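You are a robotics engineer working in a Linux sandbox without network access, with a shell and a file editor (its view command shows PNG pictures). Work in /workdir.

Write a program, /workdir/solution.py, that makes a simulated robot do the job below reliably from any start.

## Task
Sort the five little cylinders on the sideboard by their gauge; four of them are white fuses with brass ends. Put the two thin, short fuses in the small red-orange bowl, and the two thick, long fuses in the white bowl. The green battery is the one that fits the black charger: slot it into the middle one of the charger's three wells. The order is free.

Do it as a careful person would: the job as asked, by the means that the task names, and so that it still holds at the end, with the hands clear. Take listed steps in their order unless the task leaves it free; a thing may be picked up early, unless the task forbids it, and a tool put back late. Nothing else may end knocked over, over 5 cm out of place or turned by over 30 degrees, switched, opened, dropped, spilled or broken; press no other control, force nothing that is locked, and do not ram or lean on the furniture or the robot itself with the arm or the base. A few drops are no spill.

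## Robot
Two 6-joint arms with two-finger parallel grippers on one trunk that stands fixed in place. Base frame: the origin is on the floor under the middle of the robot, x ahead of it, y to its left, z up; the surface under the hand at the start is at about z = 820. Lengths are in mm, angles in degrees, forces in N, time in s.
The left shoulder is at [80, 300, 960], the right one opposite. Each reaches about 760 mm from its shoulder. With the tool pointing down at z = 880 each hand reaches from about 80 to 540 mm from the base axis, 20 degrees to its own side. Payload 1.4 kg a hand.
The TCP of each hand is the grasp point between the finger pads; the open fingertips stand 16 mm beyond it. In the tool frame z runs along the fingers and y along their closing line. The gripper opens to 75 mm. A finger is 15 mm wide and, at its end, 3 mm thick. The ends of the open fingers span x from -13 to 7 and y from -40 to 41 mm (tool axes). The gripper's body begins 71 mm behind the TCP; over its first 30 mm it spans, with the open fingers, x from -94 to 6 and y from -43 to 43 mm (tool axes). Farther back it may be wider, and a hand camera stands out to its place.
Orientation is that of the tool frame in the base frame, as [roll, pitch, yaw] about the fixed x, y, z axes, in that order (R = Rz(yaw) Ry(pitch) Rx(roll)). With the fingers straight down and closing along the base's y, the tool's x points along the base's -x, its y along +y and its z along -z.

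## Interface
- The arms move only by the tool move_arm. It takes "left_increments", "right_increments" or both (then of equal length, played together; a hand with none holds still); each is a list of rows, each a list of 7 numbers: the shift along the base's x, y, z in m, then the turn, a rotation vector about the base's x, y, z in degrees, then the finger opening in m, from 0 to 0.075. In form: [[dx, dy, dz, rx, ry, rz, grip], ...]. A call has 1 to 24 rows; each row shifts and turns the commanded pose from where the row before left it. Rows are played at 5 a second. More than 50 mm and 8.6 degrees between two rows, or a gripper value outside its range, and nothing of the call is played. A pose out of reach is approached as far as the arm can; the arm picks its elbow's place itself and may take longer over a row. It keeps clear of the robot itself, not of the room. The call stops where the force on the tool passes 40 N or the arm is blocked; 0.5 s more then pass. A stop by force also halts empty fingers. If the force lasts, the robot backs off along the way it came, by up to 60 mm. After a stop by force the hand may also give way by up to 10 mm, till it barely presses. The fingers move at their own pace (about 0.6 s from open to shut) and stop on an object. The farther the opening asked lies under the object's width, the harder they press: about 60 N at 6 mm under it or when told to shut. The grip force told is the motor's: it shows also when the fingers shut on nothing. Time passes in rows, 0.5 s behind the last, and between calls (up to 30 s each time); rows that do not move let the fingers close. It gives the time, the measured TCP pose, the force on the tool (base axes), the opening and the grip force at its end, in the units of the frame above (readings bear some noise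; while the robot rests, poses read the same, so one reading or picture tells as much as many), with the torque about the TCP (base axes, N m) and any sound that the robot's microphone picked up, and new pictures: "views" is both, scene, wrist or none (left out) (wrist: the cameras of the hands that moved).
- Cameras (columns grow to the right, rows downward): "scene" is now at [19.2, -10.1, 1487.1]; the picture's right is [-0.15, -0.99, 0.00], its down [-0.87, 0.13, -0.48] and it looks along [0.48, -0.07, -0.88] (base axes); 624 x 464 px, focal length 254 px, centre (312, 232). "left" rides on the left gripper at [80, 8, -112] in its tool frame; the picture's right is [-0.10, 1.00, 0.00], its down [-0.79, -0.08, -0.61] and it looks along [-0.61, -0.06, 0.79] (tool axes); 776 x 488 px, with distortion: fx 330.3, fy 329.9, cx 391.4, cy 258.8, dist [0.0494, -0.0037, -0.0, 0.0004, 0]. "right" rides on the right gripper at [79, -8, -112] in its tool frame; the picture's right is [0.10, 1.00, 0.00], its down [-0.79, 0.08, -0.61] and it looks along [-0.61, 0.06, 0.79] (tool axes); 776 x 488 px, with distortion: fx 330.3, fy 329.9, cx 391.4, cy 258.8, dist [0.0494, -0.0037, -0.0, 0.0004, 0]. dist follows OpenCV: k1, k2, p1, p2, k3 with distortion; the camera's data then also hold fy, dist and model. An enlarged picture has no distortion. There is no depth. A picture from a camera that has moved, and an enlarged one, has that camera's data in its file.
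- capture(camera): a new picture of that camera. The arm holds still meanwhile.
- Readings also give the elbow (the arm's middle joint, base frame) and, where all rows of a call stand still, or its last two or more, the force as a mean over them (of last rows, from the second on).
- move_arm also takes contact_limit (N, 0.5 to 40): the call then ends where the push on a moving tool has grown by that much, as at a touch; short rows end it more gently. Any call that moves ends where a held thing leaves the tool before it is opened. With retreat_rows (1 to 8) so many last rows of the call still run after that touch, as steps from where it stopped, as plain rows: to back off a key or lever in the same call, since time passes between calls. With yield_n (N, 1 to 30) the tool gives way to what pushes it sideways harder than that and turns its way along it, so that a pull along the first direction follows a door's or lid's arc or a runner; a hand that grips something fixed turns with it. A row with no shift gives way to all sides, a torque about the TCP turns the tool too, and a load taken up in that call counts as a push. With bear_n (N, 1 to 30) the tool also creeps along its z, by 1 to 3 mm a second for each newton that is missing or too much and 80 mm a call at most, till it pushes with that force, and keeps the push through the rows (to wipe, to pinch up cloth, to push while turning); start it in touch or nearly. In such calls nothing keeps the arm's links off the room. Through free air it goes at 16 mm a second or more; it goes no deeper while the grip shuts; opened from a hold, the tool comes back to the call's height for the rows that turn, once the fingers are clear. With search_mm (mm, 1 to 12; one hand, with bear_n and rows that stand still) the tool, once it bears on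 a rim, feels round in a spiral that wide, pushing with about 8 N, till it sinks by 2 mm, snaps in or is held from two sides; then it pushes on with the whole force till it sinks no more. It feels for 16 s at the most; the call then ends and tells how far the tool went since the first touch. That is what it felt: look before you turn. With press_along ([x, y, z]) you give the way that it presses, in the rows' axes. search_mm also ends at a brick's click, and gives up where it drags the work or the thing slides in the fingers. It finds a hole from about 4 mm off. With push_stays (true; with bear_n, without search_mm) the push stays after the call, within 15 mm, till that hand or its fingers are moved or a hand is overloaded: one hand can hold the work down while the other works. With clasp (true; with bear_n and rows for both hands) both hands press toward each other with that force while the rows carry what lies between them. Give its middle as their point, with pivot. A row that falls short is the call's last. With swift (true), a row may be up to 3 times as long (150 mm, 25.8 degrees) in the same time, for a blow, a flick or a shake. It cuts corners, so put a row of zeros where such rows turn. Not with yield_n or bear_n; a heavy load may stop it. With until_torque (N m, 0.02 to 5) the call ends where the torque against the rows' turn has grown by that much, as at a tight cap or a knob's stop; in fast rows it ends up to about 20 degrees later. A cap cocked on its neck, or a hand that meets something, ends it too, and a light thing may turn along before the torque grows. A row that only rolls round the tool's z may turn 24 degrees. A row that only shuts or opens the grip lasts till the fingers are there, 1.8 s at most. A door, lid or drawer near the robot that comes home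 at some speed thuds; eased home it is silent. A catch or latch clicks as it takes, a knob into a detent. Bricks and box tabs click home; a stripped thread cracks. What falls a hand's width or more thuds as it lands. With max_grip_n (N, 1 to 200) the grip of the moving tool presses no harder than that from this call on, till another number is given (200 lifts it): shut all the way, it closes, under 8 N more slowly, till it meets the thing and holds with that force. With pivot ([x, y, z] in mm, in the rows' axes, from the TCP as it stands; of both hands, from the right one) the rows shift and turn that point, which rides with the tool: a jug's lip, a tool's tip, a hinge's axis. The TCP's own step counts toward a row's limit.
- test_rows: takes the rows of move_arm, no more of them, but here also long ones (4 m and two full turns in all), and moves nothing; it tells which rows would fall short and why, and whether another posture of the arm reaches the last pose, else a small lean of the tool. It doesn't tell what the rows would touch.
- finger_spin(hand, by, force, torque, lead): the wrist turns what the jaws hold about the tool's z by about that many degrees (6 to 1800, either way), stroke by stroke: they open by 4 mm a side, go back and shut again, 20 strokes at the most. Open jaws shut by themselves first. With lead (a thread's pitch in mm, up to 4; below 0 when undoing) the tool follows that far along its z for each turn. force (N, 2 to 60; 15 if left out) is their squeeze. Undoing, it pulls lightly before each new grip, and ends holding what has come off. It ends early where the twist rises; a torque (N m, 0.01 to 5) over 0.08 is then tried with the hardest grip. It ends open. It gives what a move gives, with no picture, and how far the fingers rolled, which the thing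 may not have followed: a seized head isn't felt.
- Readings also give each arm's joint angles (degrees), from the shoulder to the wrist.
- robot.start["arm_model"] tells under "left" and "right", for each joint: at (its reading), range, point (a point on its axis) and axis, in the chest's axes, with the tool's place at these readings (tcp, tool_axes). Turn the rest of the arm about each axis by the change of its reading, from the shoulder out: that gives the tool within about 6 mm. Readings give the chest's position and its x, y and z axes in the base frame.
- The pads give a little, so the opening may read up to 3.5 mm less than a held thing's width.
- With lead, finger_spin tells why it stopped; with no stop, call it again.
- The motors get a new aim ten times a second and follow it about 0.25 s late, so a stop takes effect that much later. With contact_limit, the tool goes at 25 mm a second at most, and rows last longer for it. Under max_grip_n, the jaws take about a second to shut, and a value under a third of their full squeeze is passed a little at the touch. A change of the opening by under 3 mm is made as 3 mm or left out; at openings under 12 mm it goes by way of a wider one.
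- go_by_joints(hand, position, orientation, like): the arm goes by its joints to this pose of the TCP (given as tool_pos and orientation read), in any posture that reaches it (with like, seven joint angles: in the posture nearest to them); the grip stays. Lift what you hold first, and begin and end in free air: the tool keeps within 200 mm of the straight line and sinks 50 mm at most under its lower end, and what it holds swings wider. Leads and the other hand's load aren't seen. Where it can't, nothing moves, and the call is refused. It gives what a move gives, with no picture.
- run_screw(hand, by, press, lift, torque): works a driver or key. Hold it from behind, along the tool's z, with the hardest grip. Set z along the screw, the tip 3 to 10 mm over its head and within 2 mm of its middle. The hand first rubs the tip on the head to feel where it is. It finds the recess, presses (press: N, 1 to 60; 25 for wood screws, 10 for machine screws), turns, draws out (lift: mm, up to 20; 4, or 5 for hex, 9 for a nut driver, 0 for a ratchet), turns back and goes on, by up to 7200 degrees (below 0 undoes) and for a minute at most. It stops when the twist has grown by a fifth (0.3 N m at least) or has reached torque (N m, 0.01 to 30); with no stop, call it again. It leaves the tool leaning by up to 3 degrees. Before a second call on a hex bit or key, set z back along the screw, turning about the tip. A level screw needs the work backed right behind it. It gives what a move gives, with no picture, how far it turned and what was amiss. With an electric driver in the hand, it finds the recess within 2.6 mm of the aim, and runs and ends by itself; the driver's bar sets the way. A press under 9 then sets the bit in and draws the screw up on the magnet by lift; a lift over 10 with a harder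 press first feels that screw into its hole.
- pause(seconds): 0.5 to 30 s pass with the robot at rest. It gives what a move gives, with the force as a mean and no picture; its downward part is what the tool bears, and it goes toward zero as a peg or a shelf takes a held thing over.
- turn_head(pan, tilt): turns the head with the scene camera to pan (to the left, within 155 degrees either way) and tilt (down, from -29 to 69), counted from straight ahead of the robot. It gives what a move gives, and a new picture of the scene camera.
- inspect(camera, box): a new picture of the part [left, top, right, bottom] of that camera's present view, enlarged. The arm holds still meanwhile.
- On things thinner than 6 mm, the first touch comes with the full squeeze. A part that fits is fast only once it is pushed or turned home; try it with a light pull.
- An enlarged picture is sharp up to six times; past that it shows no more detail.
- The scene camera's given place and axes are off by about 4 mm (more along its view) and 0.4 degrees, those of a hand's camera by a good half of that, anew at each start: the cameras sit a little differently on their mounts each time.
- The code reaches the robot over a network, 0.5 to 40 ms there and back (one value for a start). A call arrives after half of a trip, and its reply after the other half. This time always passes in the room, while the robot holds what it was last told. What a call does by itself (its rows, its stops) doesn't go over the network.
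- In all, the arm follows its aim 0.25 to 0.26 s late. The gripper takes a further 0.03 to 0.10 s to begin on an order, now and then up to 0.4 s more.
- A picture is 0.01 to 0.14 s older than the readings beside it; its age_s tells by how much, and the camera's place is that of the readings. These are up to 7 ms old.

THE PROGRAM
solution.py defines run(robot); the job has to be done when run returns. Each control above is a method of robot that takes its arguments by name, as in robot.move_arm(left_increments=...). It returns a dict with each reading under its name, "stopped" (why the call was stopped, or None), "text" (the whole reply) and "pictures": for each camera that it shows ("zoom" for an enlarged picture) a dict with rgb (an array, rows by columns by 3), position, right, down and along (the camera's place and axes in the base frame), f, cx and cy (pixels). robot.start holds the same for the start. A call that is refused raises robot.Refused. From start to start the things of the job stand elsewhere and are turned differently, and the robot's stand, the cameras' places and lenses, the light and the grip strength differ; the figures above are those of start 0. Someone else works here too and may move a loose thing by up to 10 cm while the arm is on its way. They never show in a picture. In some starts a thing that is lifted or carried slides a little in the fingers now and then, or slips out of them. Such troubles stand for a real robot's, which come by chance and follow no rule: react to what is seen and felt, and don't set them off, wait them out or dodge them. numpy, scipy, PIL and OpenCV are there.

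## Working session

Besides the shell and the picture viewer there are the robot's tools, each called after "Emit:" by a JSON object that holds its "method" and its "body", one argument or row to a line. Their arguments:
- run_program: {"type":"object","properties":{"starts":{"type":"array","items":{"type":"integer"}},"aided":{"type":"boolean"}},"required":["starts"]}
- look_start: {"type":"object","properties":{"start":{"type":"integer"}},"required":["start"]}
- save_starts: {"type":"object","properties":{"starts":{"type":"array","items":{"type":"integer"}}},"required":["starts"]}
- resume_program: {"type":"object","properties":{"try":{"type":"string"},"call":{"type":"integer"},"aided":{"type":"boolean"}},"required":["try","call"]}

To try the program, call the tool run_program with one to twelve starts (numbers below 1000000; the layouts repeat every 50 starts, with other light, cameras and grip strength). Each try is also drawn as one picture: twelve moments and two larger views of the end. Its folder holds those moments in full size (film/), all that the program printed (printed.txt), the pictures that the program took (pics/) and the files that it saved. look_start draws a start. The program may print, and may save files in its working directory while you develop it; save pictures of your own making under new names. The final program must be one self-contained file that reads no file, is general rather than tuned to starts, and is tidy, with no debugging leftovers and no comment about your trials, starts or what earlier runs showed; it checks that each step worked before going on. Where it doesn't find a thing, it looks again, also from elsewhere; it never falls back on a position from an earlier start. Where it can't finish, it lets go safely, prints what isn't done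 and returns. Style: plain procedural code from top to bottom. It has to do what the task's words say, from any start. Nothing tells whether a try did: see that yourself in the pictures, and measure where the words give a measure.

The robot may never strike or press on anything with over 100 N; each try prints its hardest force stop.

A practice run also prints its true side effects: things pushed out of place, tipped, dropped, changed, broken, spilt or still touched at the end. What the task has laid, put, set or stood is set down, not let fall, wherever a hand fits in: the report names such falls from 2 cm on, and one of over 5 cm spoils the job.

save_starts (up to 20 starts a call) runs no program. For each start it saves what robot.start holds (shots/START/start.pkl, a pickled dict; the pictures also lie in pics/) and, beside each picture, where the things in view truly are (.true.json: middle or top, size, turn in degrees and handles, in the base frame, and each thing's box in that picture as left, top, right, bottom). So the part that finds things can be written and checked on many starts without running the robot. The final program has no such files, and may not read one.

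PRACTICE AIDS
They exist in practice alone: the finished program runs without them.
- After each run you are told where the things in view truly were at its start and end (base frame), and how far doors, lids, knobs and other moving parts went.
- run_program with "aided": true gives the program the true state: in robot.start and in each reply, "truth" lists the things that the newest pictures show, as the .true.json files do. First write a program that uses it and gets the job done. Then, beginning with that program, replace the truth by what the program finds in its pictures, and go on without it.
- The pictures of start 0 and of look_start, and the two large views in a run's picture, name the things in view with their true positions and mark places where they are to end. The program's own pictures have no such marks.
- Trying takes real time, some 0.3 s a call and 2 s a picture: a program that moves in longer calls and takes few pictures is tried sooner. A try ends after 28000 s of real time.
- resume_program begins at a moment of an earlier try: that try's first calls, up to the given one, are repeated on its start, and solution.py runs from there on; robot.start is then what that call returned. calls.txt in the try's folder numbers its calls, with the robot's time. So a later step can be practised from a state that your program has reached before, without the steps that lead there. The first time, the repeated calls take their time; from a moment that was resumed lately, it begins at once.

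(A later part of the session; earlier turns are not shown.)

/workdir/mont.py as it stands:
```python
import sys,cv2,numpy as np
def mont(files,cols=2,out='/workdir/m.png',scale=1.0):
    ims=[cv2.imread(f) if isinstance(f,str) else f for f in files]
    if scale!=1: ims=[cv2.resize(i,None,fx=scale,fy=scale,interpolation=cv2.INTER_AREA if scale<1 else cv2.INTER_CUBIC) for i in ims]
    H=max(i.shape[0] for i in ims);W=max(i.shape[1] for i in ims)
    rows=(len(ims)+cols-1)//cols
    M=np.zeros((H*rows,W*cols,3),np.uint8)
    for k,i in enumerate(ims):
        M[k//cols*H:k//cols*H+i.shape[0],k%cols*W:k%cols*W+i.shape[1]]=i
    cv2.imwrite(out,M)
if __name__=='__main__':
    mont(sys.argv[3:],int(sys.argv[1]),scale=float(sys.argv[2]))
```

```bash
cd /workdir && cat src/e_move.py src/f_job.py; cat devtail.py dv.py
```

```text
# ---------------------------------------------------------------- moving

class Trouble(Exception):
    """A step cannot go on as planned."""


def order(arm, rows, **options):
    reply = arm['robot'].move_arm(**{arm['hand'] + '_increments': rows}, **options)
    arm['reply'] = reply
    return reply


def pose_of(arm):
    return true_pose(arm['hand'], arm['error'], reading(arm['reply'], arm['hand']))


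def width_of(arm):
    return arm['reply'][arm['hand'] + '_gripper_width']


def check_hold(arm):
    if arm['held'] and width_of(arm) < 2 * TUBES[arm['held']['kind']][0] - 5.5:
        name, arm['held'] = NAMES[arm['held']['kind']], None
        raise Trouble(f'the {name} is not in the fingers')


def play(arm, poses, pace=22.0, **options):
    """Lead the commanded pose through poses; tells whether it got to their end."""
    rows = []
    p0, R0 = arm['command']
    for p, R in poses:
        turn = spin_of(R @ R0.T)
        count = int(max(np.linalg.norm(p - p0) / pace, np.linalg.norm(turn) / 6)) + 1
        rows += [[*((p - p0) / count / 1000).tolist(), *(turn / count).tolist(), arm['opening'] / 1000]] * count
        p0, R0 = p, R
    arm['command'] = p0, R0
    for start in range(0, len(rows), 24):
        reply = order(arm, rows[start:start + 24], **options)
        if reply['stopped'] or 'out of reach' in reply['text']:
            arm['command'] = reading(reply, arm['hand'])[:2]
            check_hold(arm)
            return False
    check_hold(arm)
    return True


def set_jaws(arm, opening):
    arm['opening'] = float(opening)
    order(arm, [[0.0] * 6 + [opening / 1000]] * 3)


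def as_read(arm, p, R):
    return forward(arm['hand'], joints_for(arm, p, R))


def step_to(arm, p, R, via=(), **options):
    """Move to a true pose, making up for how far the soft joints now trail their command."""
    (p0, R0), (p1, R1, _) = arm['command'], reading(arm['reply'], arm['hand'])
    lead, twist = p0 - p1, spin_of(R0 @ R1.T)
    lead *= min(1, 18 / (np.linalg.norm(lead) + 1e-6))
    twist *= min(1, 4 / (np.linalg.norm(twist) + 1e-6))
    poses = [as_read(arm, point, R) for point in (*via, p)]
    return play(arm, [(point + lead, spin(twist) @ axes) for point, axes in poses], **options)


def lowest(arm, R):
    """How far the gripper and what it holds reach under the TCP."""
    points = gripper_points(75)
    if arm['held']:
        points = np.vstack([points, surface_points(arm['held'])])
    return -(points @ R[2]).min()


def lifted(arm, p, R, rise):
    """The point so much higher, drawn toward the shoulder as far as the arm's reach asks."""
    options = p + rise * UP + np.outer(np.arange(0, 150, 3), unit((shoulder(arm['hand']) - p) * [1, 1, 0]))
    return options[np.argmax(slack(arm, options, R) > 2)]


def aloft(arm, p, R):
    return lifted(arm, p, R, max(CARRY_HEIGHT + lowest(arm, R) - p[2], 0))


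def rise(arm):
    """Go straight up until the hand is above everything on the table."""
    p, R = pose_of(arm)
    height = CARRY_HEIGHT + lowest(arm, R) - p[2]
    if height > 8:
        way = [lifted(arm, p, R, h) for h in np.linspace(0, height + 6, int(height / 12) + 2)[1:]]
        step_to(arm, way[-1], R, way[:-1], pace=14.0)


def travel(arm, p, R):
    """Go to a true pose above the things, joint by joint, without dipping on the way."""
    hand = arm['hand']
    for _ in range(3):
        rise(arm)
        start, end = inverse(hand, *arm['command']), joints_for(arm, p, R)
        count = int(max(np.linalg.norm(p - pose_of(arm)[0]) / 17, np.abs(end - start).max() / 4.5)) + 1
        poses = []
        for q in np.linspace(start, end, count + 1)[1:]:
            point, axes = forward(hand, q + arm['error'][:6])
            poses.append(as_read(arm, aloft(arm, point + arm['error'][6:9], axes), axes))
        if play(arm, poses):
            return
    raise Trouble(f'the {hand} arm does not get to its place')


def park(arm):
    """Take an empty hand out of the head camera's view."""
    p, R = np.array([230.0, -400.0 * SIDE[arm['hand']], 1000.0]), tool_frame(-20.0 * SIDE[arm['hand']], 10.0)
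    if np.linalg.norm(pose_of(arm)[0] - p) > 40:
        rise(arm)
        arm['opening'] = 75.0
        travel(arm, p, R)
        arm['command'] = reading(arm['reply'], arm['hand'])[:2]


def sink(arm, p, R, heights, guard):
    """Come down toward a pose in stages; tells how far above it the hand has come to rest."""
    for height in heights:
        above = pose_of(arm)[0][2] - p[2]
        via = [lifted(arm, p, R, h) for h in np.arange(above - 15, height + 5, -15)]
        if not step_to(arm, lifted(arm, p, R, height), R, via, contact_limit=guard):
            break
    return pose_of(arm)[0][2] - p[2]


def centre_over(arm, p, R, tolerance):
    """Correct the hand sideways, at its present height, until it stands over p."""
    for _ in range(5):
        now = pose_of(arm)[0]
        target = lifted(arm, p, R, now[2] - p[2])
        if np.linalg.norm(target - now) < tolerance:
            break
        step_to(arm, target, R)


# ---------------------------------------------------------------- looking

def look(arm):
    reply = order(arm, [[0.0] * 6 + [arm['opening'] / 1000]] * 2, views='wrist')
    check_hold(arm)
    return hand_view(reply['pictures'][arm['hand']], reply, arm['hand'], arm['error'])


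def box_around(view, point, half_width):
    height, width = view['rgb'].shape[:2]
    half = max(half_width * view['f'] / ((point - view['p']) @ view['R'][:, 2]), width / 12)
    half = np.minimum([half, half * height / width], [width / 2, height / 2])
    middle = np.clip(project(view, point), half, [width, height] - half)
    return [int(x) for x in (*(middle - half), *(middle + half))]


def look_closely(arm, view, point, half_width):
    """An enlarged part of a hand's view."""
    reply = arm['robot'].inspect(camera=arm['hand'], box=box_around(view, point, half_width))
    return hand_view(reply['pictures']['zoom'], arm['reply'], arm['hand'], arm['error'])


def find_all(view):
    return find_fuses(view) + find_battery(view) + find_bowls(view) + find_charger(view)


def merge(found):
    things = []
    for t in sorted(found, key=lambda t: -t['score']):
        twin = any(overlap(t, u) or t['kind'] == u['kind'] == 'battery' for u in things)
        if not twin:
            things.append(t)
    return things


def through_rim(view, t, bowl):
    """Whether a thing is seen through the mouth of a bowl."""
    radius, height = BOWLS[bowl['kind']]
    crossing = on_plane(view, project(view, t['c']), TABLE + height)
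    return np.linalg.norm((crossing - bowl['c'])[:2]) < radius


def survey(robot, head, wide):
    """Map the table from enlarged parts of the head camera's view; gives the things and the views."""
    places = [(530, 290), (530, -15), (530, -320)]
    if wide:
        places += [(x, y) for x in (400, 720) for y in (450, 150, -150, -450)]
    views = [view_of(robot.inspect(camera='scene', box=box_around(head, np.array([x, y, TABLE]), 255))
                     ['pictures']['zoom']) for x, y in places]
    found = [t for view in views for t in find_all(view)]
    bowls = merge([t for t in found if t['kind'] in BOWLS])
    found = [t for t in found if t['kind'] not in TUBES or not any(through_rim(head, t, bowl) for bowl in bowls)]
    charger = first(merge(found), 'charger')
    if charger:
        wells = [dict(thing('battery', charger['c'] + UP + y * np.cross(UP, charger['a'])), in_well=True)
                 for y in (0, -WELL_PITCH, WELL_PITCH)]
        wells = [search(view, t, level_shifts(3, 1)) for t in wells for view in views]
        found += [dict(t, score=t['score'] + 1) for t in wells if t['score'] > 0.6]
    return merge(found), views


def free_spots(views, things, leaving):
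    """Bare places on the table between the arms, the handiest first."""
    x, y = np.meshgrid(np.arange(280.0, 720, 2), np.arange(-260.0, 260, 2), indexing='ij')
    P = np.stack([x, y, 0 * x + TABLE], -1)
    view = views[1]
    shade = np.log(cv2.GaussianBlur(view['rgb'].astype(np.float32), (0, 0), 1.2) + 20)
    shade = np.stack([sample(shade[..., k], project(view, P)) for k in range(3)], -1)
    busy = (np.hypot(*np.gradient(shade, axis=(0, 1))).max(-1) > 0.06) | ~visible(view, P)
    busy &= distance(P + 7 * UP, leaving) > (28 if standing(leaving) else 14)
    _, labels = cv2.connectedComponents(1 - cv2.dilate(busy.astype(np.uint8), np.ones((3, 3), np.uint8)))
    charger = first(things, 'charger')
    around = labels[(np.abs(distance(P, charger) - 25) < 10) & (labels > 0)]
    bare = np.pad(labels == np.argmax(np.bincount(around, minlength=2)), 1)
    room = 2 * cv2.distanceTransform(bare.astype(np.uint8), cv2.DIST_L2, 5)[1:-1, 1:-1]
    for t in things:
        if t is not leaving:
            room = np.minimum(room, distance(P + 7 * UP, t) - 5)
    reach = np.maximum(*(np.linalg.norm((P - shoulder(hand))[..., :2], axis=-1) for hand in SIDE))
    merit = np.where(room > 30, np.minimum(room, 58) - 0.2 * np.maximum(reach, 460), -np.inf)
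    spots = []
    while np.isfinite(merit.max()) and len(spots) < 6:
        spots.append(P.reshape(-1, 3)[np.argmax(merit)])
        merit[np.linalg.norm(P - spots[-1], axis=-1) < 35] = -np.inf
    return spots


def calibrate(arm, things):
    """Learn the arm's errors from views of the mapped things in varied postures."""
    hand = arm['hand']
    middle = np.mean([t['c'] for t in things if t['kind'] not in BOWLS], 0)
    outward = bearing(middle - shoulder(hand))
    span = np.linalg.norm((middle - shoulder(hand))[:2])
    sightings = []
    for short, swing, tilt, roll in ((70, 0, 12, 0), (40, 0, 12, 75), (80, 30, 25, 0), (110, 0, 45, 0),
                                     (80, -30, 25, 0), (40, 0, 12, -75), (-10, 0, 32, 0),
                                     (120, 0, 10, 40), (120, 0, 10, -40), (160, 0, 25, 0)):
        if len(sightings) < 7:
            p = shoulder(hand) + max(span - short, 340) * heading(outward)
            R = tool_frame(outward + swing, tilt, roll)
            travel(arm, lifted(arm, p, R, 0), R)
            seen = sighting(look(arm), things)
            if seen:
                sightings.append(seen)
                arm['error'], _ = fit_error(hand, arm['error'], sightings)
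    if len(sightings) < 4:
        raise Trouble(f'the {hand} camera does not see the mapped things')
    misfits = fit_error(hand, arm['error'], sightings)[1]
    sightings = [seen for seen, m in zip(sightings, misfits) if m < max(1.3, np.median(misfits) * 1.5)]
    arm['error'], _ = fit_error(hand, arm['error'], sightings)
    arm['calibrated'] = True


def find_again(view, t, span):
    """A mapped thing as a hand's camera sees it close by."""
    turns = (0,) if t['kind'] in BOWLS or standing(t) else range(-12, 13, 4)
    guess = search(view, t, level_shifts(span, span / 8), turns)
    guess = refine([view], guess, (5, 5, 1.0, 0.1, 0.1, 5))
    if guess['score'] < 0.45:
        raise Trouble(f"the {NAMES[t['kind']]} is not where it was")
    return guess


def find_in_hand(arm, view):
    """Update where the cylinder sits in the fingers, as it may have slid."""
    p, R = pose_of(arm)
    view = dict(view, clear=view['whole'])
    held = in_base(arm['held'], p, R)
    shifts = np.outer(np.arange(-16, 16.1, 1), held['a'])
    guesses = [search(view, dict(held, a=spin(angle * R[:, 1]) @ held['a']), shifts + rise * np.cross(held['a'], R[:, 1]))
               for angle in (0, -8, 8, -16, 16) for rise in (0, -3, 3)]
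    guess = max(guesses, key=lambda t: t['score'] - 0.2 * np.linalg.norm(t['a'] - held['a']))
    guess = refine([view], guess, (2, 1, 2, 1, 3, 1), axes=R)
    if guess['score'] > 0.45:
        arm['held'] = in_tool(guess, p, R)
    return in_base(arm['held'], p, R)


def fuses_in(view, bowl):
    """The fuses that a hand's view shows in a bowl."""
    radius, height = BOWLS[bowl['kind']]
    mouth = np.zeros_like(view['clear'])
    rim = project(view, bowl['c'] + height * UP + radius * heading(np.arange(0.0, 360, 10)))
    cv2.fillConvexPoly(mouth, cv2.convexHull(np.clip(rim, -5000, 5000).astype(np.int32)), 1)
    found = find_fuses(dict(view, clear=view['clear'] & mouth), TABLE + 8, (10, 10, 3, 3, 3, 20), 0.35)
    return [t for t in found if within(t, bowl)]


def look_into(arm, bowl):
    """Look into a bowl from above; gives its fuses, measured from the bowl."""
    outward = bearing(bowl['c'] - shoulder(arm['hand']))
    R = tool_frame(outward, 10.0)
    arm['opening'] = 75.0
    travel(arm, lifted(arm, bowl['c'] + 45 * heading(outward), R, 125), R)
    view = look(arm)
    bowl = find_again(view, bowl, 12)
    return [dict(t, c=t['c'] - bowl['c']) for t in fuses_in(view, bowl)]


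# ---------------------------------------------------------------- the job

def viewpoint(arm, point, p, R):
    """A place above the things, at or behind p, from where the hand's camera has the point well in view."""
    p = aloft(arm, p, R)
    while (point - p) @ R[:, 0] > 80 - 0.22 * ((point - p) @ R[:, 2] + 112):
        back = p - 10 * unit(R[:, 2] * [1, 1, 0])
        if slack(arm, back, R) < 3 or np.linalg.norm(back - point) > 230:
            break
        p = back
    return p


def pick(arm, plan, things):
    t, R = plan['thing'], plan['R']
    others = [u for u in things if u is not t]
    arm['opening'] = plan['opening']
    travel(arm, viewpoint(arm, t['c'], plan['p'], R), R)
    p = plan['p']
    for stage in range(2):
        view = look(arm)
        seen = find_again(view, t, 12)
        turn = about(2, 0.0 if standing(t) else bearing(seen['a']) - bearing(t['a']))
        p, R, t = seen['c'] + turn @ (p - t['c']), turn @ R, seen
        if stage == 0:
            travel(arm, aloft(arm, p, R), R)
            if sink(arm, p, R, [38], 14) > 50:
                raise Trouble(f"something is in the way above the {NAMES[t['kind']]}")
    centre_over(arm, p, R, 1.5)
    sink(arm, p, R, [22], 12)
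    centre_over(arm, p, R, 1.5)
    for _ in range(3):
        left = sink(arm, p, R, [7, 0] if pose_of(arm)[0][2] - p[2] > 12 else [0], 9)
        if left < 1.2:
            break
    if left > 4:
        raise Trouble(f"the fingers do not get down to the {NAMES[t['kind']]}")
    set_jaws(arm, 0)
    held = in_tool(dict(t, a=t['a'] * np.sign(plan['held']['a'] @ (t['a'] @ R))), *pose_of(arm))
    arm['held'] = dict(held, c=held['c'] * [1, 0, 1], a=unit(held['a'] * [1, 0, 1]))
    check_hold(arm)
    rise(arm)


def let_go(arm):
    held, arm['held'] = arm['held'], None
    set_jaws(arm, max(release_opening(held), width_of(arm) + 9))
    rise(arm)


def set_down(arm, put, leeway):
    """Lower what is held to its place and let go, provided it got that low."""
    p, R = put['p'], put['R']
    travel(arm, aloft(arm, p, R), R)
    centre_over(arm, p, R, 2.5)
    left = sink(arm, p, R, [30, 10, 0], 8)
    for _ in range(2):
        if left > 2:
            left = sink(arm, p, R, [0], 6)
    if left > leeway:
        raise Trouble(f"the {NAMES[arm['held']['kind']]} meets something on its way down")
    let_go(arm)


def bring_to_bowl(arm, things):
    """Lay the held fuse into its bowl; gives the bowl as last seen."""
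    bowl = first(things, GOAL[arm['held']['kind']])
    put = put_in_goal(arm, arm['held'], things)
    if put is None:
        raise Trouble(f"the {NAMES[bowl['kind']]} is out of reach")
    travel(arm, aloft(arm, put['p'], put['R']), put['R'])
    view = look(arm)
    find_in_hand(arm, view)
    hide(view, surface_points(in_base(arm['held'], *pose_of(arm))))
    seen = find_again(view, bowl, 12)
    inside = [dict(t, c=t['c'] + seen['c'] - bowl['c']) for t in things if t['kind'] in TUBES and within(t, bowl)]
    inside = max(fuses_in(view, seen), inside, key=len)
    put = put_in_goal(arm, arm['held'], [seen] + inside + [t for t in things if not within(t, bowl)])
    if put is None:
        raise Trouble(f"there is no room in the {NAMES[bowl['kind']]}")
    set_down(arm, put, 15)
    return seen


def bring_to_table(arm, spot, yaw, things):
    put = put_on_table(arm, arm['held'], spot, yaw, things)
    if put:
        travel(arm, aloft(arm, put['p'], put['R']), put['R'])
        find_in_hand(arm, look(arm))
        put = put_on_table(arm, arm['held'], spot, yaw, things)
    if put is None:
        raise Trouble('the free place on the table is out of reach')
    set_down(arm, put, 8)


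def sight_battery(arm, helper, charger):
    """Measure the held battery against the wells, from the holding hand and from the other one."""
    p, R = pose_of(arm)
    battery = in_base(arm['held'], p, R)
    views = []
    for one in (arm, helper):
        view = look_closely(one, look(one), charger['c'] + 18 * UP, 62)
        unmasked = view['whole'] if one is arm else view['clear'].copy()
        hide(view, surface_points(battery))
        hide(view, charger['c'] + np.column_stack(grid(*SWITCH_BOX.T)) @ charger_axes(charger).T)
        view = nudged(view, np.r_[charger['c'] - search(view, charger, level_shifts(6, 1))['c'], 0, 0, 0], p)
        view, _ = aim_finely(view, [charger], charger['c'], np.repeat([2.0, 0.25], 3), (2.5, 1.5, 0.8))
        views.append(dict(view, clear=unmasked))
    battery = refine(views, battery, (4, 4, 4, 2, 6, 2), (4, 2, 1, 0.7), R)
    arm['held'] = in_tool(battery, p, R)
    return battery


def bring_to_charger(arm, helper, things):
    charger = first(things, 'charger')
    put = put_in_goal(arm, arm['held'], things)
    if put is None:
        raise Trouble('the charger is out of reach')
    travel(arm, aloft(arm, put['p'], put['R']), put['R'])
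    outward = bearing(charger['c'] - shoulder(helper['hand']))
    R = tool_frame(outward, 30.0)
    helper['opening'] = 75.0
    travel(helper, lifted(helper, charger['c'] - 190 * heading(outward), R, 105), R)
    find_in_hand(arm, look(arm))
    for height in (20, 7):
        p, R = tool_poses(arm['held']['c'], arm['held']['a'], charger['c'] + 25 * UP, UP, put['R'][:, 1])
        sink(arm, p, R, [height + 10, height], 10)
        centre_over(arm, p, R, 1.0)
        sight_battery(arm, helper, charger)
    p, R = tool_poses(arm['held']['c'], arm['held']['a'], charger['c'] + 25 * UP, UP, put['R'][:, 1])
    centre_over(arm, p, R, 0.7)
    left = sink(arm, p, R, [3, 0, -3, -8, -15, -21], 8)
    if left > -12:
        raise Trouble('the battery does not go into the well')
    let_go(arm)


def choose(arms, loose, things, views):
    """The handiest next step."""
    plans = []
    for t in loose:
        plan = direct_plan(arms, t, things)
        if plan is None or plan['cost'] > 9:
            plans.append(relay_plan(arms, t, things, free_spots(views, things, t)))
        plans.append(plan)
    return min(filter(None, plans), key=lambda plan: plan['cost'] - 4 * (plan['thing']['kind'] == 'battery'), default=None)


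def run(robot):
    arms = {hand: {'robot': robot, 'hand': hand, 'reply': robot.start, 'command': reading(robot.start, hand)[:2],
                   'error': np.zeros(15), 'calibrated': False, 'opening': 75.0, 'held': None} for hand in SIDE}
    for arm in arms.values():
        park(arm)
    head = view_of(robot.turn_head(pan=0, tilt=52)['pictures']['scene'])
    contents = {kind: [] for kind in BOWLS}
    for _ in range(14):
        try:
            for arm in arms.values():
                if arm['held']:
                    return
                park(arm)
            things, views = survey(robot, head, False)
            fresh = [arm for arm in arms.values() if not arm['calibrated']]
            for arm in fresh:
                calibrate(arm, things)
                park(arm)
            loose = [t for t in things if t['kind'] in TUBES and not t.get('in_well')]
            things += [dict(t, c=t['c'] + bowl['c']) for bowl in things if bowl['kind'] in BOWLS
                       for t in contents[bowl['kind']]]
            plan = choose(list(arms.values()), loose, things, views)
            if plan is None:
                break
            arm, t = arms[plan['hand']], plan['thing']
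            pick(arm, plan, things)
            things = [u for u in things if u is not t]
            if plan['relay']:
                bring_to_table(arm, *plan['relay'], things)
            elif t['kind'] == 'battery':
                bring_to_charger(arm, arms[OTHER[arm['hand']]], things)
            else:
                bowl = bring_to_bowl(arm, things)
                nearer = min(arms.values(), key=lambda one: np.linalg.norm(bowl['c'] - shoulder(one['hand'])))
                if nearer is not arm:
                    park(arm)
                contents[bowl['kind']] = look_into(nearer, bowl)
        except Trouble as trouble:
            print('Trouble:', trouble)


# ==== development wrapper ====
import pickle as _pickle, traceback as _tb, time as _time
_run=run;_L={'calls':[],'notes':[],'out':None}
def _f(x,d=0):
    if isinstance(x,np.ndarray): return '['+' '.join('%.1f'%v if abs(v)>1 or x.size>3 else '%.2f'%v for v in x.ravel())+']' if x.size<=15 and x.shape!=(3,3) else '~'
    if isinstance(x,(float,np.floating)): return '%.2f'%x
    if isinstance(x,dict):
        if 'kind' in x: return '<%s %s %s %s>'%(x['kind'],_f(x['c']),_f(x['a']),'%.2f'%x['score'] if 'score' in x else '')
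        if 'error' in x: return x['hand']
        if 'rgb' in x: return 'view'
        return '{'+' '.join('%s=%s'%(k,_f(v)) for k,v in x.items() if k not in ('R',))+'}'
    if isinstance(x,(list,tuple)): return '('+' '.join(_f(v) for v in x)+')'
    return str(x)
def _say(*a):
    print('%3d'%len(_L['calls']),*[_f(x) for x in a],file=_L['out'],flush=True)
def _wrap(name,before=None,after=None):
    fn=globals().get(name)
    if fn is None: return
    def w(*a,**k):
        if before: _say('>'+name,*before(*a,**k))
        try: r=fn(*a,**k)
        except Trouble as e:
            if not hasattr(e,'said'): e.said=1;_say('!! TROUBLE in',name,str(e))
            raise
        if after: _say(' '+name,*after(r,*a,**k))
        return r
    globals()[name]=w
def _err(arm,p,R):
    P,Q=pose_of(arm);return P-p,spin_of(Q@R.T)
def _keep(tag,*x): _L['notes'].append((len(_L['calls']),tag,x))
def _lite(v): return {k:(None if k in('rgb',) else {} if k=='tints' else cv2.imencode('.png',x)[1] if k in ('clear','whole') else x) for k,x in v.items()}
def _arm(a): return {k:v for k,v in a.items() if k not in('robot','reply')}
_wrap('survey',None,lambda r,*a,**k:(_keep('survey',r[0]),r[0])[1:])
_wrap('calibrate',None,lambda r,arm,*a:(_keep('arm',_arm(arm)),arm['hand'],arm['error'])[1:])
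_wrap('choose',None,lambda r,*a:(r,))
_wrap('pick',None,lambda r,arm,*a:(arm['held'],width_of(arm)))
_wrap('find_again',None,lambda r,v,t,*a,**k:(_keep('again',t,r,v['p'],v['R']),r,'d',r['c']-t['c'])[1:])
_wrap('find_in_hand',lambda arm,*a:(arm['held'],),lambda r,arm,*a:(_keep('inhand',r),arm['held'])[1:])
_wrap('fuses_in',None,lambda r,v,b:(_keep('fuses_in',b,r),[dict(t,c=t['c']-b['c']) for t in r])[1:])
_wrap('sink',None,lambda r,arm,p,R,h,*a,**k:(h,*_err(arm,p,R),arm['reply']['stopped'],np.array(arm['reply'][arm['hand']+'_force'])))
_wrap('centre_over',None,lambda r,arm,p,R,*a:_err(arm,p,R))
_wrap('set_down',lambda arm,put,*a:(put,))
_wrap('sight_battery',None,lambda r,arm,h,ch,*a,**k:(_keep('battery',r,ch),r,'foot',r['c']-25*r['a']-ch['c'],arm['held'])[1:])
for _n in ('bring_to_bowl','bring_to_table','bring_to_charger','look_into','travel','play','look'): _wrap(_n)
class _Spy:
    def __init__(s,robot): s.r=robot;s.start=robot.start;s.Refused=robot.Refused
    def __getattr__(s,name):
        def call(**k):
            r=getattr(s.r,name)(**k)
            e={kk:v for kk,v in r.items() if kk!='pictures'}
            e['pictures']={c:{kk:v for kk,v in p.items() if kk!='rgb'} for c,p in r.get('pictures',{}).items()}
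            _L['calls'].append((name,k,e))
            if r.get('stopped') or 'out of reach' in r.get('text',''):
                _say('  STOP',r.get('stopped'),[l[:200] for l in r['text'].split('\n') if 'out of reach' in l])
            snd=[l for l in r.get('text','').split('\n') if 'sound' in l or 'heard' in l]
            if snd: _say('  SOUND',snd)
            return r
        return call
def run(robot):
    _L['out']=open('out.txt','w');_L['calls'].clear();_L['notes'].clear();t0=_time.process_time()
    try: (globals().get('experiment') or _run)(_Spy(robot))
    except Exception: _say(_tb.format_exc());print('CRASH',_tb.format_exc()[-600:])
    _say('cpu',_time.process_time()-t0)
    _pickle.dump({'calls':_L['calls'],'notes':_L['notes']},open('log.pkl','wb'))
import os,pickle,time,sys,glob,json
def load(*parts): return ''.join(open(f).read() for f in sorted(glob.glob('/workdir/src/[%s]_*.py'%''.join(parts))))
exec(load('abcdef'))
from mont import mont
np.set_printoptions(precision=1,suppress=True,linewidth=200)
def draw(v,things,k=3,crop=None,pad=1.3,reach=1.5,chan=None,size=400):
    im=v['rgb'][...,::-1].copy()
    if chan:
        m=tint(v,chan);im=cv2.cvtColor(((m-m.min())/np.ptp(m)*255).astype(np.uint8),cv2.COLOR_GRAY2BGR)
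    im[v['clear']==0]=im[v['clear']==0]//2+np.array([60,0,0],np.uint8)
    if crop is not None:
        P=np.vstack([o[1] for o in outline(v['p'],crop)]);q=project(v,P);c=(q.min(0)+q.max(0))/2;h=np.ptp(q,axis=0).max()/2*pad
        k=size/2/h;o=c-h;W=H=size
    else: o=np.zeros(2);H,W=int(im.shape[0]*k),int(im.shape[1]*k)
    im=cv2.warpAffine(im,np.array([[k,0,-k*o[0]],[0,k,-k*o[1]]]),(W,H),flags=cv2.INTER_CUBIC)
    for t in things:
        for n,P,T,N in outline(v['p'],t):
            for q in project(v,P):
                if np.abs(q).max()<3000: cv2.circle(im,tuple(int(x) for x in np.round((q-o)*k)),1,(255,0,255),-1)
        if reach:
          for q in edges(v,t,reach)[1]: cv2.circle(im,tuple(int(x) for x in np.round((q-o)*k)),1,(0,255,0),-1)
    return im
def runlog(d):
    d=glob.glob(f'/workdir/runs/{d}*')[0] if not d.startswith('/') else d
    L=pickle.load(open(d+'/log.pkl','rb'));L['dir']=d;return L
def picture(L,n,cam=None):
    name,k,r=L['calls'][n-1]
    cam=cam or list(r['pictures'])[0]
    nums=sorted({int(os.path.basename(f).split('_')[0]) for f in glob.glob(L['dir']+'/pics/*.png')})
    later=sum(1 for c in L['calls'][n-1:] if c[2]['pictures'])
    f=L['dir']+f'/pics/{nums[-later]:03d}_{cam}.png'
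    return dict(r['pictures'][cam],rgb=cv2.imread(f)[...,::-1].copy())
def errors(L): return {x[0]['hand']:x[0]['error'] for n,tag,x in L['notes'] if tag=='arm'}
def hview(L,n):
    name,k,r=L['calls'][n-1]
    if name=='inspect':
        h=k['camera']
        if h=='scene': return view_of(picture(L,n))
        r=next(c[2] for c in L['calls'][n-1::-1] if h+'_increments' in c[1])
    else: h=list(r['pictures'])[0]
    return hand_view(picture(L,n),r,h,errors(L).get(h,np.zeros(15)))
def note(L,tag,n): return [x for m,t,x in L['notes'] if t==tag and m<=n][-1]
```

```bash
cd /workdir && cat runs/008_start0/out.txt | cut -c1-260; cat q.py; cat lay.py
```

```text
  8  survey (<charger [648.8 15.3 856.0] [1.00 0.01 -0.00] 0.98> <thin [430.9 -142.8 827.0] [-0.13 0.99 0.00] 0.90> <battery [535.3 -99.7 845.0] [0.00 0.00 1.00] 0.90> <thin [478.9 -69.9 827.0] [0.04 1.00 -0.00] 0.86> <red [451.2 -301.2 820.0] [0.00 -0.00 1.00
 23  calibrate left [-0.2 0.3 1.2 -1.6 -0.3 -3.1 -2.9 -7.4 5.9 0.2 -0.7 -0.4 0.1 0.0 0.1]
 39  calibrate right [-0.3 -0.1 0.9 2.4 -1.6 2.4 14.4 -11.2 2.0 0.4 -0.6 -0.8 -0.0 -0.0 0.0]
 41  choose {hand=right thing=<battery [535.3 -99.7 845.0] [0.00 0.00 1.00] 0.90> p=[532.1 -101.0 863.0] opening=36.00 held=<battery [13.9 0.00 12.0] [-0.87 0.00 -0.50] 0.90> cost=2.54 key=60.00 put_cost=2.33 relay=None}
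 43  find_again <battery [534.6 -99.2 845.0] [-0.00 0.00 1.00] 0.94> d [-0.71 0.43 -0.02]
 45  sink (38) [0.09 2.6 40.3] [-0.06 0.42 0.09] None [-3.2 -1.3 3.3]
 46  find_again <battery [538.6 -99.3 843.9] [-0.00 0.00 1.00] 0.99> d [4.0 -0.03 -1.1]
 47  centre_over [-0.45 -1.3 38.7] [0.10 0.27 -0.12]
 48  sink (22) [1.9 -0.29 25.0] [0.03 0.01 -0.17] None [-0.40 0.30 2.8]
 49  centre_over [0.00 -0.60 23.3] [-0.02 0.10 -0.17]
 51  sink (7 0) [0.08 -0.38 -0.36] [-0.05 -0.06 0.37] None [-2.1 -0.20 3.4]
 53  pick <battery [13.2 0.00 11.8] [-0.87 -0.00 -0.50] 0.99> 12.40
 57 >find_in_hand <battery [13.2 0.00 11.8] [-0.87 -0.00 -0.50] 0.99>
 57  find_in_hand <battery [12.1 1.4 8.6] [-0.86 0.00 -0.51] 0.71>
 59  sink (30 20) [-0.30 0.57 22.0] [-0.10 -0.16 0.00] None [2.0 0.40 2.6]
 59  centre_over [-0.30 0.57 22.0] [-0.10 -0.16 0.00]
 63  sight_battery <battery [646.3 14.0 900.9] [0.02 0.01 1.00] 0.96> foot [-3.0 -1.5 19.9] <battery [15.3 0.91 7.2] [-0.87 0.00 -0.49] 0.96>
 65  sink (17 7) [-0.61 0.70 7.8] [0.11 0.31 0.13] None [-0.20 0.40 0.50]
 65  centre_over [-0.61 0.70 7.8] [0.11 0.31 0.13]
 69  sight_battery <battery [647.6 16.2 889.0] [0.01 -0.00 1.00] 0.82> foot [-1.6 0.97 8.0] <battery [15.4 1.3 6.8] [-0.88 -0.00 -0.48] 0.82>
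 71  centre_over [-0.32 -0.38 2.0] [0.24 0.05 0.13]
 73   STOP stopped in row 1 (right hand): the force on the tool changed by as much as was asked; the commanded pose now lies on the row's line, as far along as the tool got ()
 73  sink (3 0 -3 -8 -15 -21) [-0.81 -0.19 1.9] [-0.01 0.01 0.09] stopped in row 1 (right hand): the force on the tool changed by as much as was asked; the commanded pose now lies on the row's line, as far along as the tool got [1.8 -0.40 0.00]
 73 !! TROUBLE in bring_to_charger the battery does not go into the well
 75 cpu 16.04
from dv import *
import dv
L=runlog('008')
ims=[];V=[]
for n in (61,63,67,69):
    view=hview(L,n);battery,charger=note(L,'battery',n+2);p=view['read'][0]
    whole = view['whole'].copy()
    hide(view, surface_points(battery))
    V.append((view,charger,battery,whole))
# joint fit of switch and body dimensions
x0=np.r_[SWITCH_BOX.ravel(),CHARGER_BOX.ravel()]
W=[]
for view,charger,battery,whole in V:
    w,_=aim_finely(view,[charger],charger['c'],np.repeat([4.0,0.5],3),(6,4,2,1))
    W.append(w);print(w['p']-view['p'],spin_of(w['R']@view['R'].T))
    for name,P,T,N in outline(w['p'],charger):
        pass
    w['rgb']=(255*(w['rgb']/255.)**0.6).astype(np.uint8);w['clear']=whole
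    ims.append(draw(w,[charger],k=1,reach=1))
for k in (0,2):
    b=refine(W[k:k+2],V[k][2],(4,4,4,3,3,3),(4,2,1));print(b['c']-25*b['a']-V[k][1]['c'],b['a']*57,b['score'])
mont(ims,2)
v=hview(L,46);t=note(L,'again',46)[0];print(find_again(v,t,12)['c']-t['c'])
from dv import *
def from_truth(T):
    out=[]
    for t in T:
        n=t['name'];c=np.array(t.get('centre',t.get('top')),float)
        if 'fuse' in n:
            k='thin' if '30' in n else 'thick';c[2]=820+TUBES[k][0];out.append(thing(k,c,heading(t['yaw']+90.)))
        elif n=='rechargeable battery': out.append(thing('battery',c))
        elif 'bowl' in n: c[2]=820;out.append(thing('red' if 'salsa' in n else 'white',c))
        elif 'well' in n: c[2]=856;out.append(thing('charger',c,[1,0,0]))
    return out
def layout(s):
    T={}
    for c in ['scene','left','right']:
        for t in json.load(open(f'shots/{s}/pics/000_{c}.true.json'))['things']: T[(t['name'],tuple(t.get('centre',t.get('top'))))]=t
    return from_truth(T.values())
if __name__=='__main__':
  arms=[{'hand':h,'error':np.zeros(15)} for h in SIDE]
  for s in range(int(sys.argv[1]),int(sys.argv[2])):
    M=layout(s);t0=time.time()
    if not first(M,'red'): M.append(thing('red',[500,-330,820]))
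    if not first(M,'white'): M.append(thing('white',[480,300,820]))
    W=first(M,'charger')['c'];line=[]
    for t in M:
        if t['kind'] in TUBES:
            p=direct_plan(arms,t,M)
            if p is None or p['cost']>12:
                X,Y=grid(np.arange(W[0]-195,W[0]-80,20),range(-100,101,20));S=np.c_[X,Y,0*X+820]
                room=np.min([distance(S+[0,0,10],u) for u in M if u is not t],0)
                S=S[np.argsort(-np.minimum(room,70)+0.2*np.linalg.norm(S-[430,0,820],axis=1))]
                p2=relay_plan(arms,t,M,S)
                if p is None or (p2 and p2['cost']<p['cost']): p=p2
            line.append(f"{t['kind'][:4]}:"+(f"NONE{t['c'][:2]}{bearing(t['a']):.0f}" if p is None else f"{p['hand'][0]}{'R' if p['relay'] else ''}{p['key']:.0f}/{p['cost']:.0f}"))
    print(s,W[:2],' '.join(line),'%.1fs'%(time.time()-t0),flush=True)
```

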